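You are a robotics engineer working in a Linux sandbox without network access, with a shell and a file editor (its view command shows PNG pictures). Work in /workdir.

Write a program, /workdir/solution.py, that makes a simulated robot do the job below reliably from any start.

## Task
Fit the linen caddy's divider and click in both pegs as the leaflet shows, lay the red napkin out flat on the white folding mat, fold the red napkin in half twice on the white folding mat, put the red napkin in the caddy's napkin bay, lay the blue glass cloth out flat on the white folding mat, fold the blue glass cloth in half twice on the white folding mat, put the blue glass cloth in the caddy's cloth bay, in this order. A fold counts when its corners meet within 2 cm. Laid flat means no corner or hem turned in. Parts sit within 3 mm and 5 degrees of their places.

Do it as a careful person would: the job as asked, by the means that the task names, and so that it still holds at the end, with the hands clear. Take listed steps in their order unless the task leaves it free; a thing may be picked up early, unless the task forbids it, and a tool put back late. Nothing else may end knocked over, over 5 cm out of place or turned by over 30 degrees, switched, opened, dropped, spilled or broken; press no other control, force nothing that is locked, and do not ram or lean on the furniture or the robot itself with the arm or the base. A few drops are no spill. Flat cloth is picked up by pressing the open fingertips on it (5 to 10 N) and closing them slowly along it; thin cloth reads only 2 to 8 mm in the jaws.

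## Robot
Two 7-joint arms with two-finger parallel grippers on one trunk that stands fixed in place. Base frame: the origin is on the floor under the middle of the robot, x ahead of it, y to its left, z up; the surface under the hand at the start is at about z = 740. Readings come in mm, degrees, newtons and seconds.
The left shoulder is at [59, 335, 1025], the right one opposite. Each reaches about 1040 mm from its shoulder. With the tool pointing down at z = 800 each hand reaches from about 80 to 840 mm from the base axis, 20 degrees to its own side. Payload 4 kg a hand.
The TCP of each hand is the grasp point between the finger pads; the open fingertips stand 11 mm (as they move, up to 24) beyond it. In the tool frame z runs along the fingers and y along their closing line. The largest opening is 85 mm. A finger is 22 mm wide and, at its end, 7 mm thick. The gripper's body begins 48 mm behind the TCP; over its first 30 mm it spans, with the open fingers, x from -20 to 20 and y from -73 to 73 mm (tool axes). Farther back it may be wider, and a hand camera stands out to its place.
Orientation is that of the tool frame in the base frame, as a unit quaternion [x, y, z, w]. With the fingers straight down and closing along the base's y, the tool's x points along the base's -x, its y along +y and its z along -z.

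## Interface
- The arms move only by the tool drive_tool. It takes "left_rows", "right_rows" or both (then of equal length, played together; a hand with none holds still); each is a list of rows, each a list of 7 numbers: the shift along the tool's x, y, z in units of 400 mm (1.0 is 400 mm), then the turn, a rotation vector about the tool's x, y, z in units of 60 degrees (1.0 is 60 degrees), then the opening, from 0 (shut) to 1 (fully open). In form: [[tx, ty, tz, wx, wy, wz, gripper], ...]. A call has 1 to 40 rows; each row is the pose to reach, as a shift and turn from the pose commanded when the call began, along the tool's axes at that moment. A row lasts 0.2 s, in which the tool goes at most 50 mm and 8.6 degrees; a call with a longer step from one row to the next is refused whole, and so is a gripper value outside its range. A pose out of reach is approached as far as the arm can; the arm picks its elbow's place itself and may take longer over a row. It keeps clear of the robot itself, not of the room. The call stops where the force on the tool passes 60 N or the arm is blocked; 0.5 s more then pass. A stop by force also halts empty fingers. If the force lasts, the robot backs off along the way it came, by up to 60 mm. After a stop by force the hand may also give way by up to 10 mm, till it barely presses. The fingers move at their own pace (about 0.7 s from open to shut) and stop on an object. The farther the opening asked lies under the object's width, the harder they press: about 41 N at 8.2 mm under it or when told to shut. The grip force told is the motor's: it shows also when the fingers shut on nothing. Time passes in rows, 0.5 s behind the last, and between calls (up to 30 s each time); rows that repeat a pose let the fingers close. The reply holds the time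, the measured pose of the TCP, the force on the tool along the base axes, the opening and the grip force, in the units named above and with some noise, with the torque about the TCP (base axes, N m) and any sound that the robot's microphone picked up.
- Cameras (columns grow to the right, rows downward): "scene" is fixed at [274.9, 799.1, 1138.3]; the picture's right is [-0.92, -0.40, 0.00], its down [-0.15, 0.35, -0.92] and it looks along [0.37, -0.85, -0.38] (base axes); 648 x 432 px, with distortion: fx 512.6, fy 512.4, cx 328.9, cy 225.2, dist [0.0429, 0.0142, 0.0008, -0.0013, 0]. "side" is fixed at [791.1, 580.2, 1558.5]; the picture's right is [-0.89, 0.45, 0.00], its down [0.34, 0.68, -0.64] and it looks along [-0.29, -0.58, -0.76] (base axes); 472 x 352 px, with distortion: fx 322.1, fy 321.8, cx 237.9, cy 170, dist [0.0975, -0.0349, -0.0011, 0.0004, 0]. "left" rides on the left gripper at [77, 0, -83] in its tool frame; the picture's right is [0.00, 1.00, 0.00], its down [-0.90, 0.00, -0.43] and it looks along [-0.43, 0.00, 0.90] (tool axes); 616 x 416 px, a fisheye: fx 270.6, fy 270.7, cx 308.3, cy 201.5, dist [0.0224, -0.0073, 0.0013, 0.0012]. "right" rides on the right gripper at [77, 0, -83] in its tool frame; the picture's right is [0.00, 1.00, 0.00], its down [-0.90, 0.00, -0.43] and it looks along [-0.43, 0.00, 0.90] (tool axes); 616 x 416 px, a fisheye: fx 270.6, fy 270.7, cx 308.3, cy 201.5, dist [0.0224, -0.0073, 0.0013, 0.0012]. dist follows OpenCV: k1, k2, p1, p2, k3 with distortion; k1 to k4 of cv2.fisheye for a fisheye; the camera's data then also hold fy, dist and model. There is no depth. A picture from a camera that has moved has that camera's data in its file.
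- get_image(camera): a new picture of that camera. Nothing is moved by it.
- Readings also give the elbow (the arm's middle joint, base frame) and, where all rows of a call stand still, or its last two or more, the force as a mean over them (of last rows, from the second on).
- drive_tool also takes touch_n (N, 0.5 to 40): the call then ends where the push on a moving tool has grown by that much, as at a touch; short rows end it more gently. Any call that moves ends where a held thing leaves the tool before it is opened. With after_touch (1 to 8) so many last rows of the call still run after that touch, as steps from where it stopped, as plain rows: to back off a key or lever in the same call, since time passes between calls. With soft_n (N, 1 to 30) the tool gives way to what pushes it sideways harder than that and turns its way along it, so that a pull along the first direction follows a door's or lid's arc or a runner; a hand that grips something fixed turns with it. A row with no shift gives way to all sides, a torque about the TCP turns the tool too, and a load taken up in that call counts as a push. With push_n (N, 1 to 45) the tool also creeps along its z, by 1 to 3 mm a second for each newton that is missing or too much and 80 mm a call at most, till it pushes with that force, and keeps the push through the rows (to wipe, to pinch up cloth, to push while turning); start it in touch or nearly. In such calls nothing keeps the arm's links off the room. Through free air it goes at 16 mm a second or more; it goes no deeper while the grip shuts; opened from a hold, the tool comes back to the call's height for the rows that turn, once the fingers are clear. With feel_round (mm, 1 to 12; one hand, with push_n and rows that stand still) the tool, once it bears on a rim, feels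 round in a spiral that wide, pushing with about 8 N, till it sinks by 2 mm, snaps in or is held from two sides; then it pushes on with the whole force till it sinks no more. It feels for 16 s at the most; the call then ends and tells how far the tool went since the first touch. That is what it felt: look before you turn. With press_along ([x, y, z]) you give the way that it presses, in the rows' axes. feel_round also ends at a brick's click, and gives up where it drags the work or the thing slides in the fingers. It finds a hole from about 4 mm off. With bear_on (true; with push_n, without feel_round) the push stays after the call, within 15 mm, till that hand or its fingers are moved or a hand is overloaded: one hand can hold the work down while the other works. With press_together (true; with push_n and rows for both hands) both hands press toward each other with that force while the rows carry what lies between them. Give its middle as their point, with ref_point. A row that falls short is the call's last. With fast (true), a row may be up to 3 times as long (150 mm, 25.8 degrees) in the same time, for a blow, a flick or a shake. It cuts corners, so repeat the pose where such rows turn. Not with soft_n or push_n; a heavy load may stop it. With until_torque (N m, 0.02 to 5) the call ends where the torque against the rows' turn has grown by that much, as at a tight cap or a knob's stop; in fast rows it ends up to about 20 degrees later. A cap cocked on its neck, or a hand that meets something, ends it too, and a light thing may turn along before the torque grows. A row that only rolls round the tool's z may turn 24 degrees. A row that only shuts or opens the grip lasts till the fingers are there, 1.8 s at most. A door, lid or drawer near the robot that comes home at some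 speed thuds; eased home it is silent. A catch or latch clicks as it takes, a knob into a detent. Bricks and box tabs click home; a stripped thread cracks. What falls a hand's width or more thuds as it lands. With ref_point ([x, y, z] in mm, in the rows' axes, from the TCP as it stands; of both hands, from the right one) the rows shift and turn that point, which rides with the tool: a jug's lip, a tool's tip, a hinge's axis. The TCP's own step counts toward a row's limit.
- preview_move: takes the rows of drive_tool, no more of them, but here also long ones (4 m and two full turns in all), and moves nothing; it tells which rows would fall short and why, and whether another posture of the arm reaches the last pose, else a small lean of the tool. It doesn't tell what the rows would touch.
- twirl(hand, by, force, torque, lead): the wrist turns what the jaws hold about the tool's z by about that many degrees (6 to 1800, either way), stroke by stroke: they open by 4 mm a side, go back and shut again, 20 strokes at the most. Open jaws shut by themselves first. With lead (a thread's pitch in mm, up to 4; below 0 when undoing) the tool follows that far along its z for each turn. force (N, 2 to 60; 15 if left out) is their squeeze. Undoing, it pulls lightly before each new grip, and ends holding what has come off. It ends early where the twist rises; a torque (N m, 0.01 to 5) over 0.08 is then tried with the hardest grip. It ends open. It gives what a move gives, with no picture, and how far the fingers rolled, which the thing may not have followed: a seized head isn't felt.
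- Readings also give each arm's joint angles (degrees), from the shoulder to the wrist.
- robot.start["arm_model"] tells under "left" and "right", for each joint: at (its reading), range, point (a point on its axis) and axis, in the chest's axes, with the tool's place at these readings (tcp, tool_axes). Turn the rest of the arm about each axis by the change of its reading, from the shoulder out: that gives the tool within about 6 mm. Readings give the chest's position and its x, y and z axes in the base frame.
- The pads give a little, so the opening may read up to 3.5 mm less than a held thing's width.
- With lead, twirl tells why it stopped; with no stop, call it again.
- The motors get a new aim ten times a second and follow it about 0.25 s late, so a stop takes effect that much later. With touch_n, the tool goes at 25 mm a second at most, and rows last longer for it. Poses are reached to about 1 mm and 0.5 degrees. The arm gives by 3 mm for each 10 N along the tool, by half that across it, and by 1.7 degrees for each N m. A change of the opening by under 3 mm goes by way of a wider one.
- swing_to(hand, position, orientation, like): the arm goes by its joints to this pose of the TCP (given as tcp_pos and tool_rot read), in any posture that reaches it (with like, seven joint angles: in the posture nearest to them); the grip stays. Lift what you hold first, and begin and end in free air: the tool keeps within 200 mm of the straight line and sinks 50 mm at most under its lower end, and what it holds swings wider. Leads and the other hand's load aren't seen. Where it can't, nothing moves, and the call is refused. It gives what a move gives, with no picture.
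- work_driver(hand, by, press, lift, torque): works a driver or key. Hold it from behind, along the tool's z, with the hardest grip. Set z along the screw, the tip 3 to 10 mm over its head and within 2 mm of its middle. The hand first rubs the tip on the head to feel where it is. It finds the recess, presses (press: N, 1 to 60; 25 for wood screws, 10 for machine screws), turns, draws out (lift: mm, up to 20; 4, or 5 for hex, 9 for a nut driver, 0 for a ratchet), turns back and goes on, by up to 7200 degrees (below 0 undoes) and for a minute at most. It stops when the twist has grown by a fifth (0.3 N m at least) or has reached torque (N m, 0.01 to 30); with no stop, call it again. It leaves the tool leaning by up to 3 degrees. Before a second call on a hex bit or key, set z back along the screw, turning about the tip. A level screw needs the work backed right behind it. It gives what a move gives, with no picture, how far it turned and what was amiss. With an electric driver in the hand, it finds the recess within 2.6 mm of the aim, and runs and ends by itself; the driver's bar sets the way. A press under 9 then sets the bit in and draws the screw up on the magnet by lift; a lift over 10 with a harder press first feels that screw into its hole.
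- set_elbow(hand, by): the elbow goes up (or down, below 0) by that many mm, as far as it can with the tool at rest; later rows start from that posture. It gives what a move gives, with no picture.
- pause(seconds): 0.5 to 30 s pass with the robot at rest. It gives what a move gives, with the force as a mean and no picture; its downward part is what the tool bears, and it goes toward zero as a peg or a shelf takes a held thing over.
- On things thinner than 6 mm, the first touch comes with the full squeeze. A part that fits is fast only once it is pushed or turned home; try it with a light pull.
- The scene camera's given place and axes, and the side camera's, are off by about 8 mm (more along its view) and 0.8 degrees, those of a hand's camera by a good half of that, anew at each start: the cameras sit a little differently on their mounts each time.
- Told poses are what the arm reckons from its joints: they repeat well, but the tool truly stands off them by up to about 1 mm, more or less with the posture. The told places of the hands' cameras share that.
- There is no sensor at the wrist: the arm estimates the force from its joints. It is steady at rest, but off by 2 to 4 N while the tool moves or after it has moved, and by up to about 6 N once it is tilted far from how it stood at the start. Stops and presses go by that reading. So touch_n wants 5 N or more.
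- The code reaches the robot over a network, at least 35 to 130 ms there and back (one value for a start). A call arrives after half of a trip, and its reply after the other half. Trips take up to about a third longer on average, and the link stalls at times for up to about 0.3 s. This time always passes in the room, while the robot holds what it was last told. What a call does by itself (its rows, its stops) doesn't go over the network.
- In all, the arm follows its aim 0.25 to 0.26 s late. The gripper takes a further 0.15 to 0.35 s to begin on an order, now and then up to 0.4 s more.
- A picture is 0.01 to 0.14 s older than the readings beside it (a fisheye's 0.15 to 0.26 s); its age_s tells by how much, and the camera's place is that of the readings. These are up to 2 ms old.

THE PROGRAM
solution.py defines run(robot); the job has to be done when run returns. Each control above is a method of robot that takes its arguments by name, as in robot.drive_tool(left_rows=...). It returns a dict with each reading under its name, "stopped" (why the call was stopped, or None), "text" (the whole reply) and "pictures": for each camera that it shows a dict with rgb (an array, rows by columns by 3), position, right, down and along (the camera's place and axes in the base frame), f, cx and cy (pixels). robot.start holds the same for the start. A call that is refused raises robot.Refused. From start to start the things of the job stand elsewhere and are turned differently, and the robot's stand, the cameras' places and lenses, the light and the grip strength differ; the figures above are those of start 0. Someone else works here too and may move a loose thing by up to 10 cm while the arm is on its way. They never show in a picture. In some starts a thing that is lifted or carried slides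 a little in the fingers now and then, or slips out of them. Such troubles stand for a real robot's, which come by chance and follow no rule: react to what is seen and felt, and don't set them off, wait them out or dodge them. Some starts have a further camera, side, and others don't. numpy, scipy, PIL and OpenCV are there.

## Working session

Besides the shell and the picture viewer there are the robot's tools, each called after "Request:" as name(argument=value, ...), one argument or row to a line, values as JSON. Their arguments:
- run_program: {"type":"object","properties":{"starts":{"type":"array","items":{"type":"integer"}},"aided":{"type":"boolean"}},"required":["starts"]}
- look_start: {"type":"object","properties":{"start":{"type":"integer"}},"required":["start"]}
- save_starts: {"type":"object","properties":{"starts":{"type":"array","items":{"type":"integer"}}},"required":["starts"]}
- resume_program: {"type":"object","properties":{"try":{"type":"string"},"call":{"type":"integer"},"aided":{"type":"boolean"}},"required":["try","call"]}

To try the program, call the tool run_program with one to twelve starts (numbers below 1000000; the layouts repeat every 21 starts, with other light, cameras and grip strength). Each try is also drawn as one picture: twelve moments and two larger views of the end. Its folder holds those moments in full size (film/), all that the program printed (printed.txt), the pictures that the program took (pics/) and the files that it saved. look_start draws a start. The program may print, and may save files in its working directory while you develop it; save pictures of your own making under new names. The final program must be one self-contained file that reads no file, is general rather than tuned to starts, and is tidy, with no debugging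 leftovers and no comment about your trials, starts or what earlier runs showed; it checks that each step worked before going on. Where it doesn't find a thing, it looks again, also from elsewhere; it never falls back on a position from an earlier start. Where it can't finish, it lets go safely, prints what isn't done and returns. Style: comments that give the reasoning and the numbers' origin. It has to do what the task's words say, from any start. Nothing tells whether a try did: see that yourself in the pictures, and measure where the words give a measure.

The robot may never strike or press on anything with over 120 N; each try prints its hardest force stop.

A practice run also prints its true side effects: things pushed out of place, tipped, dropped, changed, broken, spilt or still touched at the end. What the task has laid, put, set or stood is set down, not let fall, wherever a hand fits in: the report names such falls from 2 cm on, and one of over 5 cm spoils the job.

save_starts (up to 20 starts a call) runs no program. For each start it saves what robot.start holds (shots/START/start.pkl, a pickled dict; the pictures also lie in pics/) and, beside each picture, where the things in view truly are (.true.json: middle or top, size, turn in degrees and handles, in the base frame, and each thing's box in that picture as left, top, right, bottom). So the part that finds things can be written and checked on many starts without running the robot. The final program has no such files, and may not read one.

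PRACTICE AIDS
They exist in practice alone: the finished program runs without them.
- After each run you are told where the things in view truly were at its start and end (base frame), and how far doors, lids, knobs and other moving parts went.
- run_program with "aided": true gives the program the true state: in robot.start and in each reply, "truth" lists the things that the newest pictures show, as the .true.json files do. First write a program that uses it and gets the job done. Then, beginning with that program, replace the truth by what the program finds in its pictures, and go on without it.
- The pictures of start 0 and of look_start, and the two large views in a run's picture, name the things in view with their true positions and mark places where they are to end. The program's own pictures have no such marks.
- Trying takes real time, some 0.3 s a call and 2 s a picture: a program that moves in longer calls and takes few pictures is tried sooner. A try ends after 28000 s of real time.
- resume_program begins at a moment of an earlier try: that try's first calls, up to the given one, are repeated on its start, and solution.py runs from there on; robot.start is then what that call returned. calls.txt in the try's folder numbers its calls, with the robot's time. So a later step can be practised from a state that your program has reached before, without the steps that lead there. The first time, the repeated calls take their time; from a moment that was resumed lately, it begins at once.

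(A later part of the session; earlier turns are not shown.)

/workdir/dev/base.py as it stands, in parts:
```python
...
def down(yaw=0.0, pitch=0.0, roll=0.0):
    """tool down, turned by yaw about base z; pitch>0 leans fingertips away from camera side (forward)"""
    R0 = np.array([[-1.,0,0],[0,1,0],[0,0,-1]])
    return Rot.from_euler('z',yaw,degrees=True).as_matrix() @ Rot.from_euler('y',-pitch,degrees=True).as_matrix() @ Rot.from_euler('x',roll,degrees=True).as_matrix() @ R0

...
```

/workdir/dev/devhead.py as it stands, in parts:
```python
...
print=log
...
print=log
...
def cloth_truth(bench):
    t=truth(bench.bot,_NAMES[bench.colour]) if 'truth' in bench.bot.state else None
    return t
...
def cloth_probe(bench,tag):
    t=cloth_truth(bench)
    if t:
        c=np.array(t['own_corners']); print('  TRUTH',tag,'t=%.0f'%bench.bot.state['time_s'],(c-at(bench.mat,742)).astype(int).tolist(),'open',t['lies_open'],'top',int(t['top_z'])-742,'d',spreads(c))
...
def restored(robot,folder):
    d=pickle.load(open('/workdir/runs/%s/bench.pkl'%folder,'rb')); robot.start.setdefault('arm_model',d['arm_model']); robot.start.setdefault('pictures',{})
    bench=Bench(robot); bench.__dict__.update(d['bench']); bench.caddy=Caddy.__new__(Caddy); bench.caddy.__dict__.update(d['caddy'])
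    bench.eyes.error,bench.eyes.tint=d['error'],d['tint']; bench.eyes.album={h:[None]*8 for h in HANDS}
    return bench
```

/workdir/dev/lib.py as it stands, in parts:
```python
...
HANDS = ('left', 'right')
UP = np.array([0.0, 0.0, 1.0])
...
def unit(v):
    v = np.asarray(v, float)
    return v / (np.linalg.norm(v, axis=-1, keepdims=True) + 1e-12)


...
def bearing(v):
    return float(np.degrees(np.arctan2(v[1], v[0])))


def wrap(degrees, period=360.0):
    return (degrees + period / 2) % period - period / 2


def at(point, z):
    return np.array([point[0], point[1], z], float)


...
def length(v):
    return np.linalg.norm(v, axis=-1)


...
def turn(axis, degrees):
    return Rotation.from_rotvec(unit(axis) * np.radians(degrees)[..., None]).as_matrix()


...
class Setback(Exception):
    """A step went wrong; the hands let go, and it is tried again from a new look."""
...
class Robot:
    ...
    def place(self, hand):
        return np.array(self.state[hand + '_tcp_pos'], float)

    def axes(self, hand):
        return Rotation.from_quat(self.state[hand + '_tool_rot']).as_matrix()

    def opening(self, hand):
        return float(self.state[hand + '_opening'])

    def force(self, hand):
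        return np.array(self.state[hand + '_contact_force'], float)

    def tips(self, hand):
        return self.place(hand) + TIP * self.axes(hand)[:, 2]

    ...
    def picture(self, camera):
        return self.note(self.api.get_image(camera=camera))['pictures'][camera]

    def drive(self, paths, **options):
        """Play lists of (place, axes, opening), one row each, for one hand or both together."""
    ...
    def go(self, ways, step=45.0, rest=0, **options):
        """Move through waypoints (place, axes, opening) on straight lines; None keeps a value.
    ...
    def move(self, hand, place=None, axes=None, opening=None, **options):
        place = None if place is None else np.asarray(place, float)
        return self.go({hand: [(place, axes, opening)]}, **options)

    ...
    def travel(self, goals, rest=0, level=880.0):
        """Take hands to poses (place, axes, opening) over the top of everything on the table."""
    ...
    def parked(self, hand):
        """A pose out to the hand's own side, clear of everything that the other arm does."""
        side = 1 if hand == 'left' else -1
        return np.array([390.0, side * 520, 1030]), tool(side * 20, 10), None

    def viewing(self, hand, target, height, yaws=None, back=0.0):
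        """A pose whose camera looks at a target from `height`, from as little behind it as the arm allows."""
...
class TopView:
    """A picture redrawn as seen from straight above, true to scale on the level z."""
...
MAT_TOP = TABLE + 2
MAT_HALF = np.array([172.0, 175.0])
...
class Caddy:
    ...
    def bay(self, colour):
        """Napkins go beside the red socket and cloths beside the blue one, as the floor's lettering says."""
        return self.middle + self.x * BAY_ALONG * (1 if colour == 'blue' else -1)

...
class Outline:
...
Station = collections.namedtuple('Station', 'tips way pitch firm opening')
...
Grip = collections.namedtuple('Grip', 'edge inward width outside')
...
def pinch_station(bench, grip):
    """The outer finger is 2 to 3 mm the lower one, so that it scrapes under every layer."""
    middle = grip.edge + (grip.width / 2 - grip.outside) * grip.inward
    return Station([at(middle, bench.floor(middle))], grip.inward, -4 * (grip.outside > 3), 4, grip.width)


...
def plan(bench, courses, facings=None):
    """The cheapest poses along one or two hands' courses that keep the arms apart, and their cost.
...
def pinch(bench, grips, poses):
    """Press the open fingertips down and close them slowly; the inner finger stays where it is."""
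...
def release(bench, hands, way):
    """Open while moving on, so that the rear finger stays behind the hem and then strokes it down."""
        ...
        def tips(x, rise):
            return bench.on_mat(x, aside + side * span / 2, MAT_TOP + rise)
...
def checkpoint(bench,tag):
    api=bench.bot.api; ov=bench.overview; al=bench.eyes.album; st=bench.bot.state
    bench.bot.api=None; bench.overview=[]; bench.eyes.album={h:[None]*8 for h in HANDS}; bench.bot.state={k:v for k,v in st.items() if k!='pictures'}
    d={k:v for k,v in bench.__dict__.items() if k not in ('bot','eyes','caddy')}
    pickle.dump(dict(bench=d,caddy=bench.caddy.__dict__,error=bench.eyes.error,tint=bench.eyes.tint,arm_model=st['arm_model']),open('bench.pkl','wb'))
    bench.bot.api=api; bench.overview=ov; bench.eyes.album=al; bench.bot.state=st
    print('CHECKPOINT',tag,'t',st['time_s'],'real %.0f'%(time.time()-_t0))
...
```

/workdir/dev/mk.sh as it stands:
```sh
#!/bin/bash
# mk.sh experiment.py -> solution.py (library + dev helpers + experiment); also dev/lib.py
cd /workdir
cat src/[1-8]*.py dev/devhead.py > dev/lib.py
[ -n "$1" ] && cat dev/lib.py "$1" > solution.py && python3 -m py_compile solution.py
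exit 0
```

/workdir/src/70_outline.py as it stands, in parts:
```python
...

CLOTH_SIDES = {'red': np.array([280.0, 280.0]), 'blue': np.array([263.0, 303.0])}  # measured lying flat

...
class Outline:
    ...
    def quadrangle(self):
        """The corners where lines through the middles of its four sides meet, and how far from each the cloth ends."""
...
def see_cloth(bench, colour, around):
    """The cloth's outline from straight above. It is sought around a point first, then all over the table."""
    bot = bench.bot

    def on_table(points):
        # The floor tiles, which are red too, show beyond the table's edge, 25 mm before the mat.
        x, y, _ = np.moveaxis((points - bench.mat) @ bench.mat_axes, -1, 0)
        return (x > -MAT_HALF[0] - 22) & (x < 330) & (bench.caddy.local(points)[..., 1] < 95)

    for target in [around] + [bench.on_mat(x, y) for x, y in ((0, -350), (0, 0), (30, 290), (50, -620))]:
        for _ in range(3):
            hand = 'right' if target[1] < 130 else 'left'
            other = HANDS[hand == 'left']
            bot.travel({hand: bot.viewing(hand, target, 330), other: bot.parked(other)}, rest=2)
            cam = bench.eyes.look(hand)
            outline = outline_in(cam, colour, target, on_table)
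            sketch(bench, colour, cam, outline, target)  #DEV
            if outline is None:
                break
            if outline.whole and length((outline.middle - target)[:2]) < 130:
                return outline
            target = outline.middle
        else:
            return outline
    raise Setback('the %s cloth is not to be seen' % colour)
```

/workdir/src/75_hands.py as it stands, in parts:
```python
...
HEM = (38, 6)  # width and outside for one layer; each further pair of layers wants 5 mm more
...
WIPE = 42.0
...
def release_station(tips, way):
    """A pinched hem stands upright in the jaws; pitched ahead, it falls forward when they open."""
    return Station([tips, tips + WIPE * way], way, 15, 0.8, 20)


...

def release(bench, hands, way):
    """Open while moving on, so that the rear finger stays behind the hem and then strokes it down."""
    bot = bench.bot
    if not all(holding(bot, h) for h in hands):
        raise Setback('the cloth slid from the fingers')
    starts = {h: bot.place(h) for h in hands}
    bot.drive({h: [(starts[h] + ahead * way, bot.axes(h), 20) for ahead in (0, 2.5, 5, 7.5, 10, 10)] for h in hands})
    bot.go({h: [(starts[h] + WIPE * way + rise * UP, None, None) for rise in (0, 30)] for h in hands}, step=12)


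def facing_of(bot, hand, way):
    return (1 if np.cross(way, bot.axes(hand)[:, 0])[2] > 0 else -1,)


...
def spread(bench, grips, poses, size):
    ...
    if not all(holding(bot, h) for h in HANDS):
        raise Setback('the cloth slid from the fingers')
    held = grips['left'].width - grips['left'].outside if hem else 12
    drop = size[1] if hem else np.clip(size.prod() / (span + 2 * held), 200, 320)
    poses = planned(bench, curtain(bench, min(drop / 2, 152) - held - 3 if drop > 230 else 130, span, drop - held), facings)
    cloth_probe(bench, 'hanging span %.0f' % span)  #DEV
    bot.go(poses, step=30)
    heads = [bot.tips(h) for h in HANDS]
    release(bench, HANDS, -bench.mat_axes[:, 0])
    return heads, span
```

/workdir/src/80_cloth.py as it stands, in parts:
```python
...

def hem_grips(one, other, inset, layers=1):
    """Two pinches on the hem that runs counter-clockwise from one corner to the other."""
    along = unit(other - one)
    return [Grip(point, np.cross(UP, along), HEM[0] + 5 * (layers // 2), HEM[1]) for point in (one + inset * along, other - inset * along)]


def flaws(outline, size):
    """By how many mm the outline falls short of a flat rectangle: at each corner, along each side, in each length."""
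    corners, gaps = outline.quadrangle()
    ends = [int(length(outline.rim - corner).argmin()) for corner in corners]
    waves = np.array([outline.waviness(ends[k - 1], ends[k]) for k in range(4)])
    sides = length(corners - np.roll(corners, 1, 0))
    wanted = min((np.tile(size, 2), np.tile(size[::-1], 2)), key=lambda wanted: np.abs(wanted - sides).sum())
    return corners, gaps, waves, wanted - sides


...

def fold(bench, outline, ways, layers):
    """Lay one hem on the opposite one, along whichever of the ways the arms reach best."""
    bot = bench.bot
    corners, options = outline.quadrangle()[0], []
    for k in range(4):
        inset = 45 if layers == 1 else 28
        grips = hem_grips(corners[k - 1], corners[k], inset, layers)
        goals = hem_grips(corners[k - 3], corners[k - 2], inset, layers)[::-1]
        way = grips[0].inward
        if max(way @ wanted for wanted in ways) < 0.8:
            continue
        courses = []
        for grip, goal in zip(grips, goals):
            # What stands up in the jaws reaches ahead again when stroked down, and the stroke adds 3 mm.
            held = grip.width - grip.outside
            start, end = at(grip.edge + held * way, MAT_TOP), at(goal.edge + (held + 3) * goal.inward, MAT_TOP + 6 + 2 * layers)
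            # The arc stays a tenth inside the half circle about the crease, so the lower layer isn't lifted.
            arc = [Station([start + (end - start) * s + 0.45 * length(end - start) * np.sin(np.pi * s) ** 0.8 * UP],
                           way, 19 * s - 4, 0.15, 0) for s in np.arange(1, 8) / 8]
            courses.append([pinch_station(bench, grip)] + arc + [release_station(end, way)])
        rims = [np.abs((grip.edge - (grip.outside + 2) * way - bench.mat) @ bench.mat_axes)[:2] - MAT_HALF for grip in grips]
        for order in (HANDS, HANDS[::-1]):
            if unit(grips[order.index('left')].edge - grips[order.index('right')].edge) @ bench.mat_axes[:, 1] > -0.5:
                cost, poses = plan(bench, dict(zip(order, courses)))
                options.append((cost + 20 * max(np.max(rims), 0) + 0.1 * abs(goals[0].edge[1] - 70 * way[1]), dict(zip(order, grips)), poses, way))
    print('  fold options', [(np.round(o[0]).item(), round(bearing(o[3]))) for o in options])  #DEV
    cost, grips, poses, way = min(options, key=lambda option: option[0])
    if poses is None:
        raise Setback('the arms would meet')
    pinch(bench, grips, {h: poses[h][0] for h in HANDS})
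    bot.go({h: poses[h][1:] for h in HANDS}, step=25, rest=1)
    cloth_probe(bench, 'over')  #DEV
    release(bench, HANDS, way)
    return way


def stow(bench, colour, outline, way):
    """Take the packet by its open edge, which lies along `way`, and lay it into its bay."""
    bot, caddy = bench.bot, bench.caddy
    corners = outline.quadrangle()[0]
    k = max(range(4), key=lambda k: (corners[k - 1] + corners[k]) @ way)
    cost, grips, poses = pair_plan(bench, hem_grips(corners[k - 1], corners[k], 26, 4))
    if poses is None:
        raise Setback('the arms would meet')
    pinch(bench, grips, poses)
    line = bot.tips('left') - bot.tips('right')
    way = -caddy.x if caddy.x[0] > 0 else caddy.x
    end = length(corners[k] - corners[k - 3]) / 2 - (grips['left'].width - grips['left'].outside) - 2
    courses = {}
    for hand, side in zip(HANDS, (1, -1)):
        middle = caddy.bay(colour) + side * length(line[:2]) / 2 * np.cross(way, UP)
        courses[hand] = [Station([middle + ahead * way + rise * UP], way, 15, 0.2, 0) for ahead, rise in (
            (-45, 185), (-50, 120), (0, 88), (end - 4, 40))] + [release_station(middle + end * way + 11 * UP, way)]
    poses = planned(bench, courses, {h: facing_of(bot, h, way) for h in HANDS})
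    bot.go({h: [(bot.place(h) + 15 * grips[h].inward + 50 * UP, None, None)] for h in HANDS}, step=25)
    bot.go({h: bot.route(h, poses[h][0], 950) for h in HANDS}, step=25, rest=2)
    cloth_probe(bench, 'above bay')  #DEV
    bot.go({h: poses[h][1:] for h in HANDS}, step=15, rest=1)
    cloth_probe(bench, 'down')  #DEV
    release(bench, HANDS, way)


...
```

View /workdir/view/a.png

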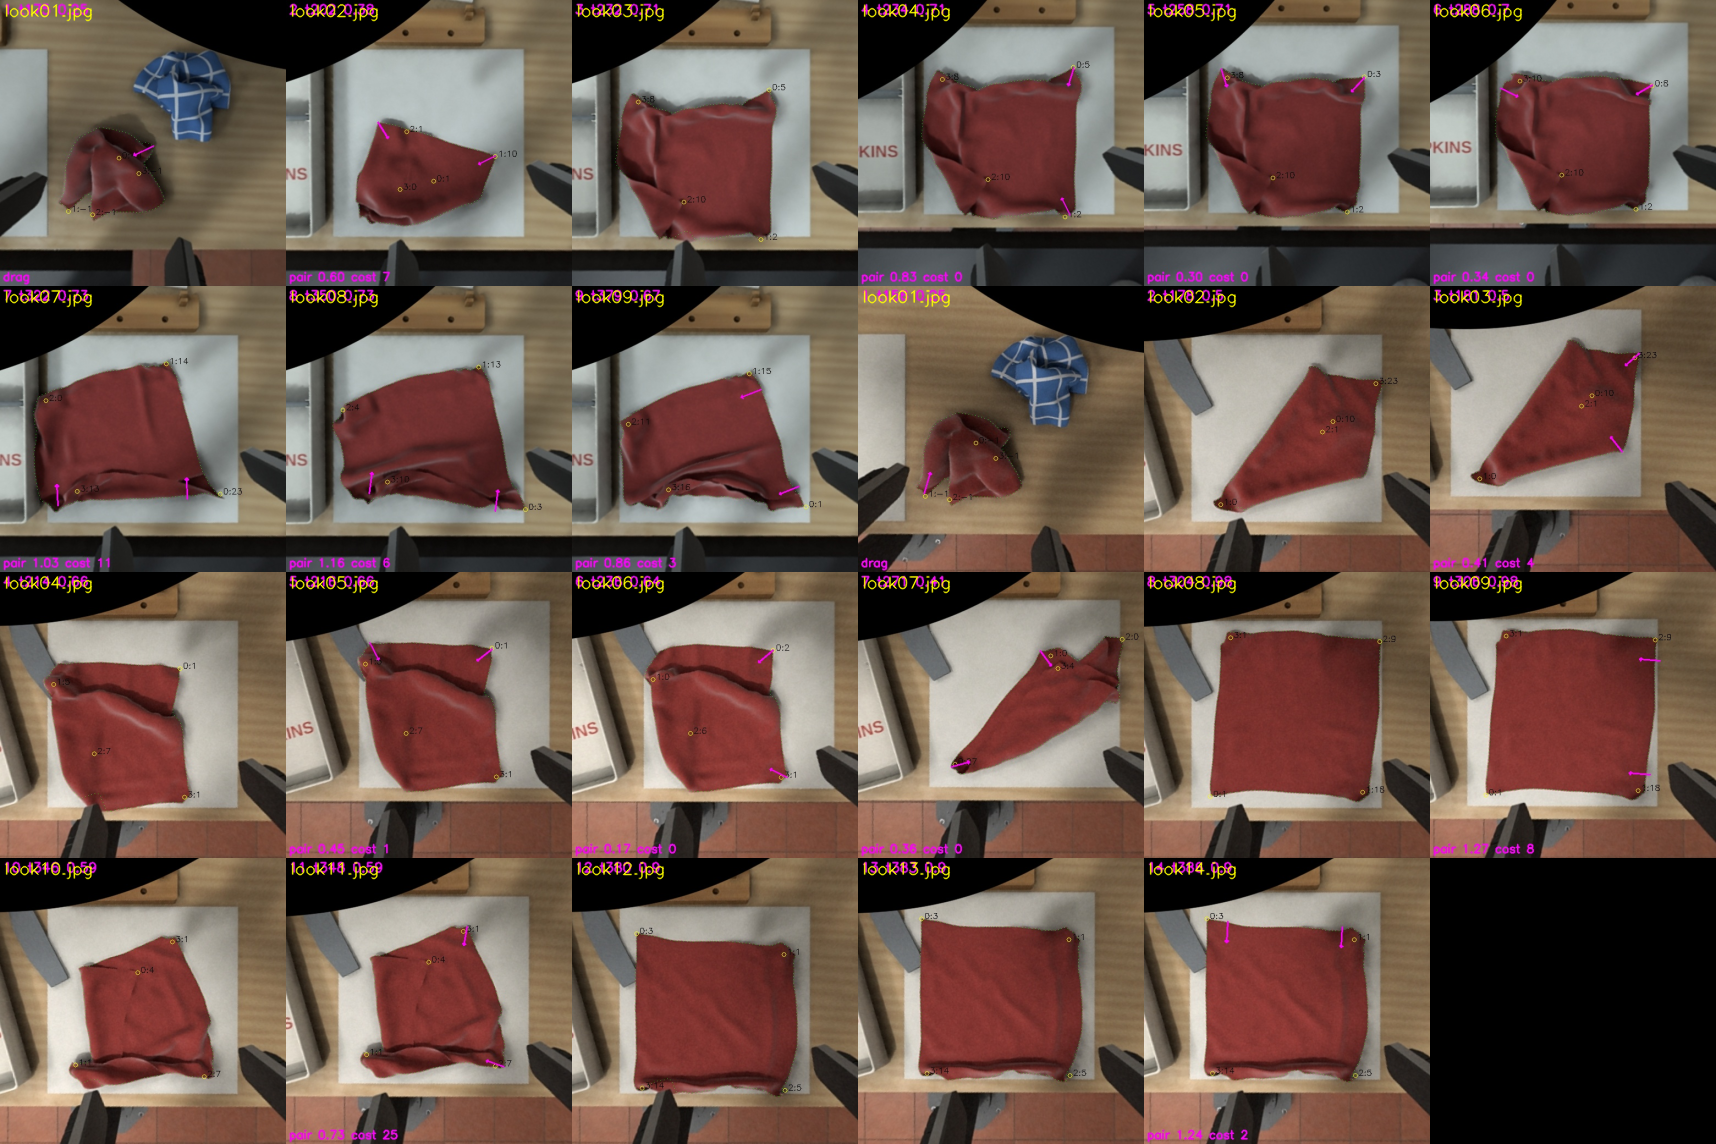

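```bash
cd /workdir; sed -n '100,150p' runs/029_start2/calls.txt | cut -c1-100 | paste - - - | column -t -s$'\t' | cut -c1-200; for s in 1 5 11; do echo "=== $s"; sed '/CHECKPOINT parts/,$d' runs/029_start$s/log.txt | grep -v '^mount\|^  peg\|^mat' | sed 's/array//g' | cut -c1-170; done
```

```text
=== 1
sockets 0.53 [336.4 264.7 780. ] [536.4 264.7 780. ] 2
sockets 0.6 [336.5 264.4 780. ] [536.4 264.9 780. ] 1
divider [ 625.2 -134.3  779.    90.1    0.     0. ] 0.86
divider [ 622.2 -133.8  779.    89.8    0.     0. ] 0.84
divider lean 15 pitch 0
hover [ 624.  -133.8  779.    89.5    0.     0. ] 0.9
sockets 0.68 [335.7 266.2 780. ] [535.1 266.7 780. ] 1
slot shift [-1.   1.7  0. ]
divider down to [ 1.2 -0.6 32.2]
divider felt to [ 0.3 -1.2 -0.9] stopped in row 3 (right hand): it sank and bears again, or is held from two sides; the commanded pose is now the measured one
sockets 0.61 [336.6 264.7 780. ] [536.3 265.1 780. ] 1
PEG blue [ 427.9 -166.1  759.8    0.     0.     0. ]
left pick (-60.000000000300034, ([ 5. , -8.7,  0. ])) end (0.0, ([10.,  0.,  0.]))
   TRUTH above blue ([539.0, 265.0, 795.0], 140.0, 4) caddy ([437.0, 166.0], 0.0)
peg [-2.3  1.7  1.8] snap stopped in row 3 (left hand): it sank and bears again, or is held from two sides; the commanded pose is now the measured one
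   TRUTH released blue ([537.0, 267.0, 786.0], 138.0, 1) caddy ([439.0, 167.0], 1.0)
pressed 800.3 snap
   TRUTH pressed blue ([537.0, 267.0, 786.0], 138.0, 0) caddy ([439.0, 167.0], 1.0)
sockets 0.56 [336.3 265.2 780. ] [529.6 267.1 792. ] 2
PEG red [ 498.4 -256.   758.4    0.     0.     0. ]
right pick (29.999999999969997, ([8.7, 5. , 0. ])) end (59.99999999993999, ([5. , 8.7, 0. ]))
SETBACK stopped in row 22 (right hand): the held thing left the tool; the commanded pose is now the measured one
=== 5
sockets 0.43 [486.3 214.1 780. ] [685.9 213.6 780. ] 5
sockets 0.48 [486.  214.4 780. ] [685.8 214.6 780. ] 1
divider [ 771.4 -148.2  779.    90.6    0.     0. ] 0.82
divider [ 771.6 -146.5  779.    90.4    0.     0. ] 0.93
divider lean 30 pitch 0
hover [ 771.1 -146.5  779.    90.3    0.     0. ] 0.96
SETBACK stopped in row 11 (right hand): the held thing left the tool; the commanded pose is now the measured one
sockets 0.55 [436.2 244.1 780. ] [628.1 299.7 780. ] 1
PEG blue [ 663.5 -255.9  757.8    0.     0.     0. ]
left pick (-45.00000000031507, ([ 21.2, -21.2,   0. ])) end (-40.00000000032006, ([ 23. , -19.3,   0. ]))
   TRUTH above blue ([632.0, 300.0, 795.0], -53.0, 3) caddy ([561.0, 177.0], 16.0)
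peg [-1.1  1.3  1.9] snap stopped in row 3 (left hand): it sank and bears again, or is held from two sides; the commanded pose is now the measured one
   TRUTH released blue ([629.0, 300.0, 786.0], -53.0, 2) caddy ([561.0, 178.0], 16.0)
pressed 799.8 snap
   TRUTH pressed blue ([630.0, 300.0, 786.0], -53.0, 0) caddy ([561.0, 178.0], 16.0)
sockets 0.56 [436.  244.2 780. ] [625.2 299.3 792. ] 2
PEG red [ 859.8 -222.5  751.6    0.     0.     0. ]
right pick (14.99999999998499, ([19.3,  5.2,  0. ])) end (59.99999999993999, ([10. , 17.3,  0. ]))
   TRUTH above red ([435.0, 244.0, 800.0], 55.0, 0) caddy ([561.0, 178.0], 16.0)
peg [ 1.5  0.8 -2.5] snap stopped in row 3 (right hand): it sank and bears again, or is held from two sides; the commanded pose is now the measured one
   TRUTH released red ([437.0, 245.0, 786.0], 55.0, 1) caddy ([561.0, 178.0], 16.0)
pressed 800.3 snap
   TRUTH pressed red ([437.0, 245.0, 786.0], 56.0, 0) caddy ([561.0, 178.0], 16.0)
=== 11
sockets 0.43 [535.6 363.6 780. ] [734.3 363.3 780. ] 2
sockets 0.55 [536.7 363.7 780. ] [735.5 363.6 780. ] 1
divider [823.7 -34.5 779.   90.2   0.    0. ] 0.61
divider [825.1 -35.3 779.   90.    0.    0. ] 0.94
divider lean 35 pitch 12
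hover [825.2 -35.3 779.   91.3   0.    0. ] 0.78
sockets 0.62 [536.2 364.3 780. ] [735.2 364.6 780. ] 1
slot shift [-0.2  0.8  0. ]
divider down to [ 0.9 -0.7  4.7]
divider felt to [-4.7  2.1  4.3] None
divider down to [-4.8  2.1  4.3]
divider felt to [-4.3  1.3  3.7] None
sockets 0.55 [533.9 369.5 780. ] [732.5 363.3 780. ] 1
PEG blue [896.4  53.4 751.7   0.    0.    0. ]
left pick (-15.000000000345022, ([33.8, -9.1,  0. ])) end (-20.000000000340027, ([ 32.9, -12. ,   0. ]))
SETBACK stopped in row 10 (left hand): the held thing left the tool; the commanded pose is now the measured one
sockets 0.54 [534.2 369.5 780. ] [732.6 363.4 780. ] 1
PEG red [ 660.  -163.1  756.9    0.     0.     0. ]
left pick (-45.00000000031507, ([ 10.6, -10.6,   0. ])) end (-20.00000000034003, ([14.1, -5.1,  0. ]))
SETBACK stopped in row 17 (left hand): the held thing left the tool; the commanded pose is now the measured onebash: column: command not found
```

```bash
cd /workdir; grep -n get_image runs/029_start2/calls.txt | tail -11; grep -n get_image runs/029_start5/calls.txt | tail -8; python3 - <<'E'
import pickle,cv2,numpy as np,sys
sys.path.insert(0,'dev'); from lib import *
ims=[]
for f in ('029_start2/look07','029_start5/look09','029_start11/look07'):
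    d=pickle.load(open('runs/%s.pkl'%f,'rb')); v=TopView(d['cam'],d['mat'],175,744,0.6); im=v.rgb[::-1,::-1].astype(float)
    g=im[...,0]; g=np.clip((g-np.median(g[150:400,150:400]))*4+128,0,255); ims.append(g.astype(np.uint8))
cv2.imwrite('view/a.png',np.hstack(ims))
E
```

```text
62:62 147.8 s get_image
64:64 151.2 s get_image
66:66 153.7 s get_image
74:74 175.2 s get_image
87:87 212.6 s get_image
105:105 246.9 s get_image
119:119 278.4 s get_image
121:121 280.9 s get_image
130:130 307.5 s get_image
140:140 336.2 s get_image
145:145 351.3 s get_image
103:103 270.9 s get_image
116:116 303.6 s get_image
118:118 306.2 s get_image
130:130 345.6 s get_image
132:132 348.2 s get_image
146:146 380.6 s get_image
148:148 383.2 s get_image
150:150 385.9 s get_image
```

View /workdir/view/a.png

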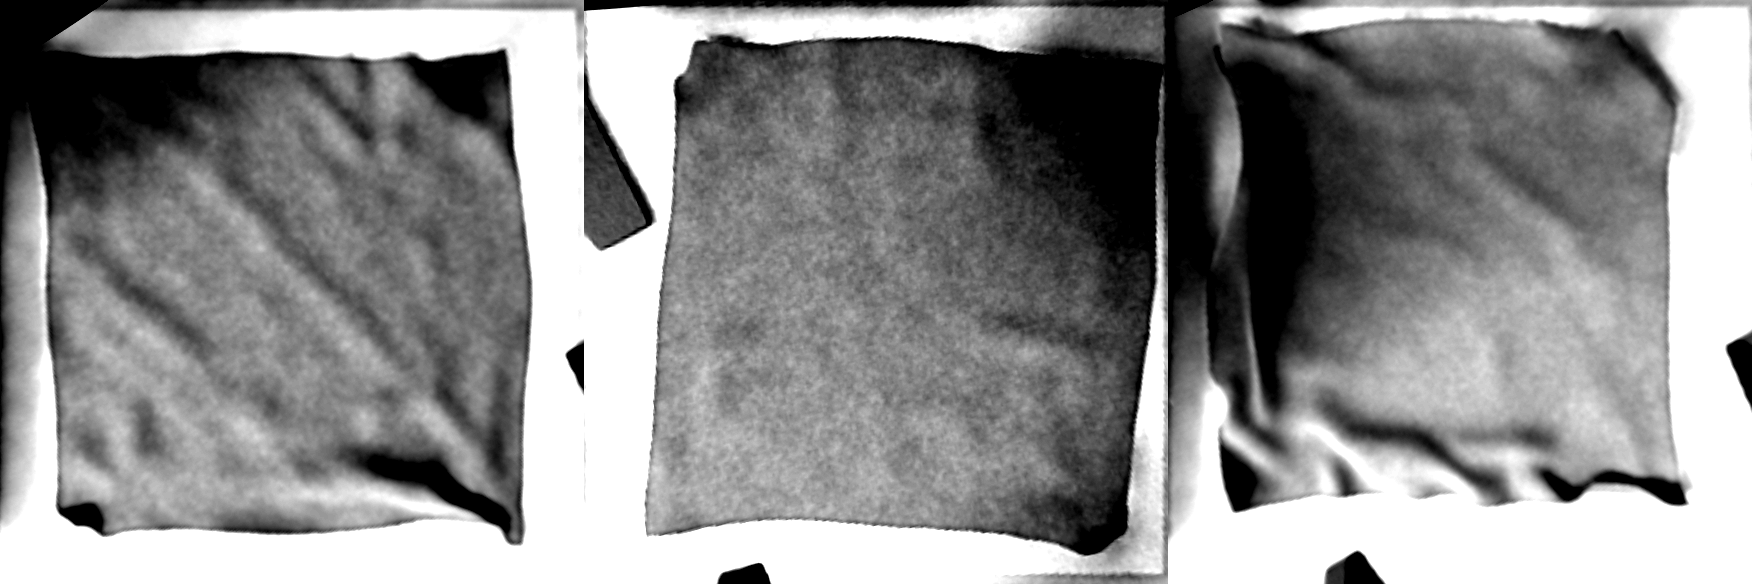

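```bash
cd /workdir; cat >> dev/devhead.py <<'E'
def own(bench): return np.array(cloth_truth(bench)['own_corners'])
def joints(bench,tag=''): print('   q',tag,{h[0]:np.round(bench.bot.state[h+'_joint angles']).astype(int).tolist() for h in HANDS})
E
cat > dev/e25.py <<'E'
def stroke(bench,h,a,b,height=3.5,pitch=0,push=None,step=12):
    bot=bench.bot; way=unit(at(b-a,0))
    cost,poses=plan(bench,{h:[Station([at(a,MAT_TOP+height),at(b,MAT_TOP+height)],way,pitch,0.9,0)]}); p,R,_=poses[h][0]
    bot.travel({h:(p+25*UP,R,0)},level=800); bot.move(h,p,step=15,rest=1); z=bot.tips(h)[2]
    bot.move(h,p+at(b-a,0),step=step); f=bot.force(h); bot.move(h,bot.place(h)+30*UP)
    return 'z %.1f F %s'%(z,f)
def closeup(bench,h,p):
    bench.bot.travel({h:bench.bot.viewing(h,at(p,742),150,yaws=[0,30,-30],back=60)},rest=2); bench.bot.picture(h)
def run(robot):
    bench=restored(robot,'029_start2'); bot=bench.bot; bench.colour='red'; bot.picture('right'); joints(bench); cloth_probe(bench,'start')
    c=own(bench); mid=c.mean(0)
    for k in (2,1):
        u=unit(at(c[k]-mid,0)); closeup(bench,'right',c[k]); print(stroke(bench,'right',c[k]-45*u,c[k]+30*u)); cloth_probe(bench,'stroked %d'%k); closeup(bench,'right',c[k])
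    # pinch variants on the far right corner
    h='right'
    for width,out in ((30,8),(40,8),(24,8),(34,2)):
        c=own(bench); k=3; u=unit(at(mid-c[k],0)); grip=Grip(c[k],u,width,out)
        cost,poses=plan(bench,{h:[pinch_station(bench,grip)]})
        try: pinch(bench,{h:grip},{h:poses[h][0]})
        except Setback as e: print(e)
        d=own(bench)[k]-bot.tips(h); print((width,out),'corner in jaws: along %.0f up %.0f; tips moved in %.0f'%(d@u,d[2],(bot.tips(h)-c[k])@u)); 
        p=bot.place(h); bot.move(h,p+40*UP); d=own(bench)[k]-bot.tips(h); print('   lifted along %.0f up %.0f'%(d@u,d[2]),bot.opening(h)); bot.picture(h)
        bot.move(h,p+6*UP-3*u,step=12)
        try: release(bench,[h],-u)
        except Setback as e: print(e); bot.move(h,p+40*UP,opening=30)
        d=own(bench)[k]-c[k]; print('   released: moved in %.0f up %.0f'%(d@u,own(bench)[k][2]-742)); closeup(bench,h,c[k])
    cloth_probe(bench,'end')
E
dev/mk.sh dev/e25.py
```

```text
(no output)
```

Request:
resume_program(
  try="029_start2",
  call=121,
  aided=true,
)

```text
start 2: the program ran to its end; ended at 428 s after 64 calls; force stops 0; side effects: none; picture: runs/030_start2/film.png
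truly, at the start (base frame, mm): caddy divider middle [738.0, -37.0, 779.0], turned -89.0 degrees; red marker peg middle [790.0, 111.0, 754.0], turned -141.0 degrees; blue marker peg middle [710.0, 88.0, 754.0], turned 102.0 degrees; red napkin middle [448.0, -328.0, 759.0], its own corners [[470.0, -340.0, 741.0], [372.0, -248.0, 741.0], [367.0, -292.0, 741.0], [442.0, -377.0, 741.0]], 25% lying open; white folding mat top [497.0, -35.0, 742.0], turned 90.0 degrees; caddy's napkin bay top [439.0, 253.0, 744.0], turned 90.0 degrees; blue glass cloth middle [591.0, -462.0, 762.0], its own corners [[521.0, -461.0, 743.0], [560.0, -524.0, 741.0], [642.0, -514.0, 741.0], [577.0, -440.0, 741.0]], 23% lying open; caddy's cloth bay top [635.0, 253.0, 744.0], turned 90.0 degrees; descaler carton middle [439.0, 540.0, 749.0], turned -4.0 degrees; brown mailer right inner wall middle [462.0, 652.0, 741.0], turned to 0.0 degrees (shut 90.0, open 0.0); brown mailer right wall top middle [462.0, 689.0, 741.0], turned to 0.0 degrees (shut 90.0, open 0.0); test strip case middle [564.0, 545.0, 748.0], turned 5.0 degrees; brown mailer right outer wall middle [462.0, 727.0, 741.0], turned to -0.0 degrees (shut 90.0, open 0.0); brown mailer right front ear middle [375.0, 741.0, 741.0], turned to -0.0 degrees (shut 90.0, open 0.0); brown mailer right back ear middle [549.0, 741.0, 741.0], turned to 0.0 degrees (shut 90.0, open 0.0); brown mailer right lid wing middle [637.0, 747.0, 741.0], turned to 0.0 degrees (shut 90.0, open 0.0)
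truly, at the end (base frame, mm): caddy divider middle [538.0, 253.0, 769.0], turned -90.0 degrees; red marker peg middle [437.0, 364.0, 786.0], turned -166.0 degrees; blue marker peg middle [637.0, 364.0, 786.0], turned 176.0 degrees; red napkin middle [495.0, -36.0, 744.0], its own corners [[640.0, 123.0, 743.0], [351.0, 96.0, 757.0], [350.0, -180.0, 750.0], [645.0, -164.0, 749.0]], 97% lying open; white folding mat top [497.0, -35.0, 742.0], turned 90.0 degrees; caddy's napkin bay top [439.0, 253.0, 744.0], turned 90.0 degrees; blue glass cloth middle [591.0, -462.0, 762.0], its own corners [[521.0, -461.0, 743.0], [560.0, -524.0, 741.0], [642.0, -514.0, 741.0], [577.0, -440.0, 741.0]], 23% lying open; caddy's cloth bay top [635.0, 253.0, 744.0], turned 90.0 degrees; parts holder middle [718.0, -37.0, 754.0], turned -89.0 degrees; descaler carton middle [439.0, 540.0, 749.0], turned -4.0 degrees; brown mailer right inner wall middle [462.0, 652.0, 741.0], turned to 0.0 degrees (shut 90.0, open 0.0); test strip case middle [564.0, 545.0, 748.0], turned 5.0 degrees; brown mailer right wall top middle [462.0, 689.0, 741.0], turned to 0.0 degrees (shut 90.0, open 0.0); brown mailer right outer wall middle [462.0, 727.0, 741.0], turned to -0.0 degrees (shut 90.0, open 0.0); brown mailer right front ear middle [375.0, 741.0, 741.0], turned to -0.0 degrees (shut 90.0, open 0.0); leaflet middle [944.0, -23.0, 873.0], turned -87.0 degrees
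truly, parts that move: brown mailer right inner wall turns from 90 (shut) to 0 (open) degrees: 0 at the start, 0 to 0 on the way, 0 at the end; brown mailer right wall top turns from 90 (shut) to 0 (open) degrees: 0 at the start, 0 to 0 on the way, 0 at the end; brown mailer right outer wall turns from 90 (shut) to 0 (open) degrees: -0 at the start, -0 to -0 on the way, -0 at the end; brown mailer right front ear turns from 90 (shut) to 0 (open) degrees: -0 at the start, -0 to -0 on the way, -0 at the end; brown mailer right back ear turns from 90 (shut) to 0 (open) degrees: 0 at the start, 0 to 0 on the way, 0 at the end; brown mailer right lid wing turns from 90 (shut) to 0 (open) degrees: 0 at the start, 0 to 0 on the way, 0 at the end
```

```bash
cd /workdir; cat runs/030_start2/log.txt | cut -c1-200; cat > dev/crop.py <<'E'
import sys,cv2,numpy as np
out,cols,x0,x1,y0,y1,sc=sys.argv[1],int(sys.argv[2]),*map(int,sys.argv[3:7]),float(sys.argv[7]); ims=[]
for f in sys.argv[8:]:
    im=cv2.resize(cv2.imread(f)[y0:y1,x0:x1],None,fx=sc,fy=sc,interpolation=cv2.INTER_CUBIC); cv2.putText(im,f.split('/')[-1][:9],(3,14),0,0.5,(0,255,255),1); ims.append(im)
while len(ims)%cols: ims.append(ims[0]*0)
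cv2.imwrite(out,np.vstack([np.hstack(ims[i:i+cols]) for i in range(0,len(ims),cols)]))
E
python3 dev/crop.py view/a.png 4 208 408 130 300 1.8 $(ls runs/030_start2/pics/*.png | tail -12)
```

```text
   q  {'l': [-44, 5, -13, 106, -1, 59, 11], 'r': [45, 17, 14, 103, -6, 46, 6]}
  TRUTH start t=281 [[141, 160, 1], [-135, 125, 15], [-149, -136, 11], [145, -128, 4]] open 0.95 top 16 d [279, 262, 295, 289, 415, 378]
SHORT ['row 11 (row 11: joint 4 at its end (1 is at the shoulder); short by 4.0 mm and 4.0 degrees)']
travel: a pose is out of reach
SHORT ['row 8 (row 8: joint 4 at its end (1 is at the shoulder); short by 4.0 mm and 7.0 degrees)']
travel: a pose is out of reach
z 745.6 F [-0.3 -0.6  0. ]
  TRUTH stroked 2 t=309 [[141, 160, 1], [-135, 125, 15], [-151, -139, 7], [145, -128, 4]] open 0.96 top 15 d [279, 265, 297, 289, 419, 378]
SHORT ['row 16 (row 16: joint 4, 7 at its end (1 is at the shoulder); short by 3.0 mm and 7.0 degrees)']
travel: a pose is out of reach
SHORT ["row 10 (row 10: the arm would meet the robot's body; short by 14.0 mm and 2.0 degrees)"]
travel: a pose is out of reach
z 745.7 F [-0.4  0.2  0. ]
  TRUTH stroked 1 t=339 [[141, 160, 1], [-147, 133, 15], [-151, -139, 7], [145, -128, 4]] open 0.96 top 15 d [290, 273, 297, 289, 419, 393]
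  pinched {'r': (0.3, 4, 6)} None
the fingers missed the cloth
(30, 8) corner in jaws: along -0 up 4; tips moved in 18
   lifted along -0 up 4 0.3
the cloth slid from the fingers
   released: moved in 4 up 7
  pinched {'r': (1.8, 4, 6)} None
(40, 8) corner in jaws: along -0 up 12; tips moved in 28
   lifted along -1 up 11 1.8
   released: moved in 5 up 8
  pinched {'r': (1.8, 4, 6)} None
(24, 8) corner in jaws: along -1 up 11; tips moved in 13
   lifted along -1 up 12 1.8
   released: moved in -5 up 13
  pinched {'r': (1.8, 0, 7)} None
(34, 2) corner in jaws: along 0 up 20; tips moved in 30
   lifted along -0 up 20 1.8
   released: moved in -3 up 7
  TRUTH end t=428 [[141, 160, 1], [-147, 133, 15], [-148, -142, 8], [146, -126, 7]] open 0.97 top 15 d [290, 276, 295, 287, 419, 392]
```

View /workdir/view/a.png

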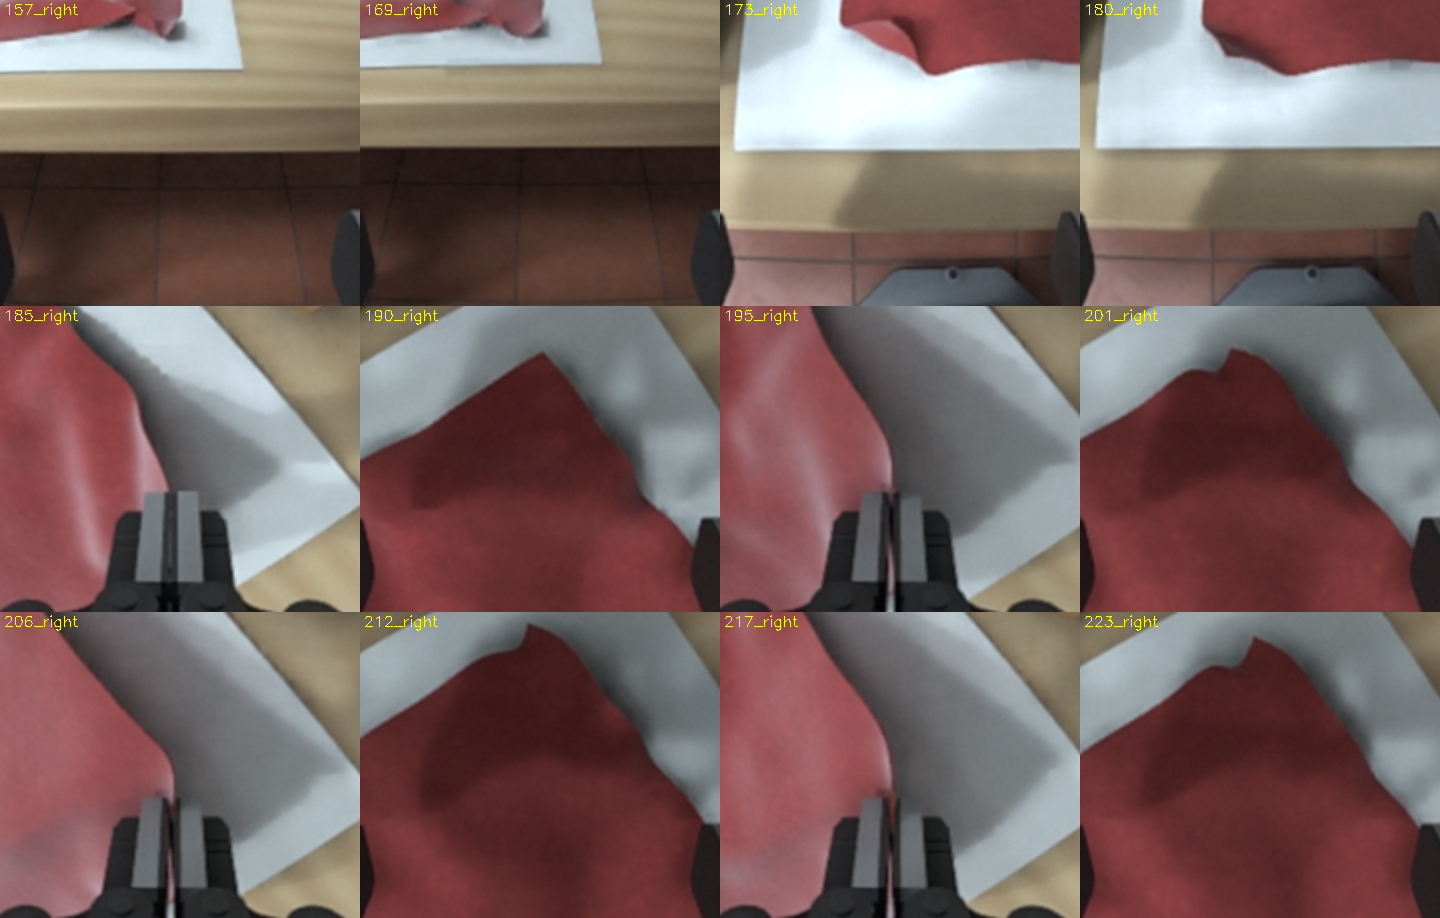

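```bash
cd /workdir
python3 - <<'E'
p='src/80_cloth.py'; s=open(p).read()
a=s.index('def fold(bench'); b=s.index('def stow(')
s=s[:a]+'''def fold(bench, outline, ways, layers):
    """Lay one hem on the opposite one, along whichever of the ways the arms reach best.

    The first fold takes both hands. For the second the hem is half as long, and one hand carries it."""
    bot = bench.bot
    corners, options = outline.quadrangle()[0], []
    for k in range(4):
        shares = (0.17, 0.83) if layers == 1 else (0.5,)
        grips = hem_grips(corners[k - 1], corners[k], shares, layers)
        goals = hem_grips(corners[k - 3], corners[k - 2], shares[::-1], layers)
        way = grips[0].inward
        if max(way @ wanted for wanted in ways) < 0.8:
            continue
        courses = []
        for grip, goal in zip(grips, goals):
            # What stands up in the jaws reaches ahead again when stroked down, and the stroke adds 3 mm.
            held = grip.width - grip.outside
            start, end = at(grip.edge + held * way, MAT_TOP), at(goal.edge + (held + 3) * goal.inward, MAT_TOP + 6 + 2 * layers)
            # The arc stays a tenth inside the half circle about the crease, so the lower layer isn't lifted.
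            arc = [Station([start + (end - start) * s + 0.45 * length(end - start) * np.sin(np.pi * s) ** 0.8 * UP],
                           turn(UP, s * wrap(bearing(-goal.inward) - bearing(way))) @ way, 19 * s - 4, 0.15, 0)
                   for s in np.arange(1, 8) / 8]
            courses.append([pinch_station(bench, grip)] + arc + [release_station(end, -goal.inward)])
        rims = [np.abs((grip.edge - (grip.outside + 2) * way - bench.mat) @ bench.mat_axes)[:2] - MAT_HALF for grip in grips]
        for hands in [HANDS[:1], HANDS[1:]] if len(grips) == 1 else [HANDS[::1 if grips[0].edge[1] > grips[1].edge[1] else -1]]:
            cost, poses = plan(bench, dict(zip(hands, courses)))
            options.append((cost + 20 * max(np.max(rims), 0), dict(zip(hands, grips)), poses, way))
    print('  fold options', [(np.round(o[0]).item(), round(bearing(o[3])), list(o[1])) for o in options])  #DEV
    cost, grips, poses, way = min(options, key=lambda option: option[0])
    if poses is None:
        raise Setback('the arms would meet')
    pinch(bench, grips, {h: poses[h][0] for h in grips})
    cloth_probe(bench, 'pinched')  #DEV
    bot.go({h: poses[h][1:] for h in grips}, step=25, rest=1)
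    cloth_probe(bench, 'over')  #DEV
    release(bench, {h: way for h in grips})
    return way


'''+s[b:]
a=s.index('def hem_grips'); b=s.index('def flaws')
s=s[:a]+'''def hem_grips(one, other, shares, layers):
    """Pinches at shares of the hem that runs counter-clockwise from one corner to the other."""
    return [Grip(one + share * (other - one), np.cross(UP, unit(other - one)), HEM[0] + 5 * (layers // 2), HEM[1])
            for share in shares]


'''+s[b:]
s=s.replace("hem_grips(corners[k - 1], corners[k], 26, 4)","hem_grips(corners[k - 1], corners[k], (0.19, 0.81), 4)")
s=s.replace("    release(bench, HANDS, way)\n","    release(bench, {h: way for h in HANDS})\n")
open(p,'w').write(s)
p='src/75_hands.py'; s=open(p).read()
a=s.index('def release(bench'); b=s.index('def facing_of')
s=s[:a]+'''def release(bench, ways):
    """Open while moving on, so that the rear finger stays behind the cloth and then strokes it down."""
    bot = bench.bot
    starts = {h: bot.place(h) for h in ways}
    bot.drive({h: [(starts[h] + ahead * way, bot.axes(h), 20) for ahead in (0, 2.5, 5, 7.5, 10, 10)] for h, way in ways.items()})
    bot.go({h: [(starts[h] + WIPE * way + rise * UP, None, None) for rise in (0, 30)] for h, way in ways.items()}, step=12)


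def stroke(bench, start, end, height):
    """Sweep shut fingertips along just over the cloth; they turn down what stands up or is turned in on top."""
    bot, way = bench.bot, unit(at(end - start, 0))
    course = [Station([at(start, MAT_TOP + height), at(end, MAT_TOP + height)], way, 0, 0.5, 0)]
    _, poses = min((plan(bench, {hand: course}) for hand in HANDS), key=lambda option: option[0])
    (hand, ((place, axes, _),)), = poses.items()
    bot.travel({hand: (place + 30 * UP, axes, 0), HANDS[hand == 'left']: bot.parked(HANDS[hand == 'left'])})
    bot.move(hand, place, step=15, rest=1)
    bot.go({hand: [(place + at(end - start, rise), None, None) for rise in (0, 30)]}, step=12)


'''+s[b:]
s=s.replace("release(bench, HANDS, -bench.mat_axes[:, 0])","release(bench, {h: -bench.mat_axes[:, 0] for h in HANDS})")
open(p,'w').write(s)
p='src/70_outline.py'; s=open(p).read()
s=s.replace("np.array([280.0, 280.0])","np.array([290.0, 290.0])")
s=s.replace("bot.viewing(hand, target, 330)","bot.viewing(hand, target, 370)")
open(p,'w').write(s)
E
cat > dev/e26.py <<'E'
def run(robot):
    bench=restored(robot,'029_start2'); bot=bench.bot; bench.colour=colour='red'; bot.picture('right')
    x,y,_=bench.mat_axes.T
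    c=own(bench); u=unit(at(c[1]-c.mean(0),0)); stroke(bench,c[1]-40*u,c[1]+35*u,3.5); joints(bench)
    o=see_cloth(bench,colour,bench.mat); joints(bench)
    w=fold(bench,o,(x,-x),1); joints(bench); o=see_cloth(bench,colour,bench.mat); joints(bench); checkpoint(bench,'once')
    fold(bench,o,(y,-y),2); joints(bench); o=see_cloth(bench,colour,o.middle); joints(bench); checkpoint(bench,'twice'); bot.picture('scene')
    stow(bench,colour,o,w); joints(bench); see_cloth(bench,colour,bench.caddy.bay(colour)); bot.picture('scene'); checkpoint(bench,'end')
E
dev/mk.sh dev/e26.py
```

```text
(no output)
```

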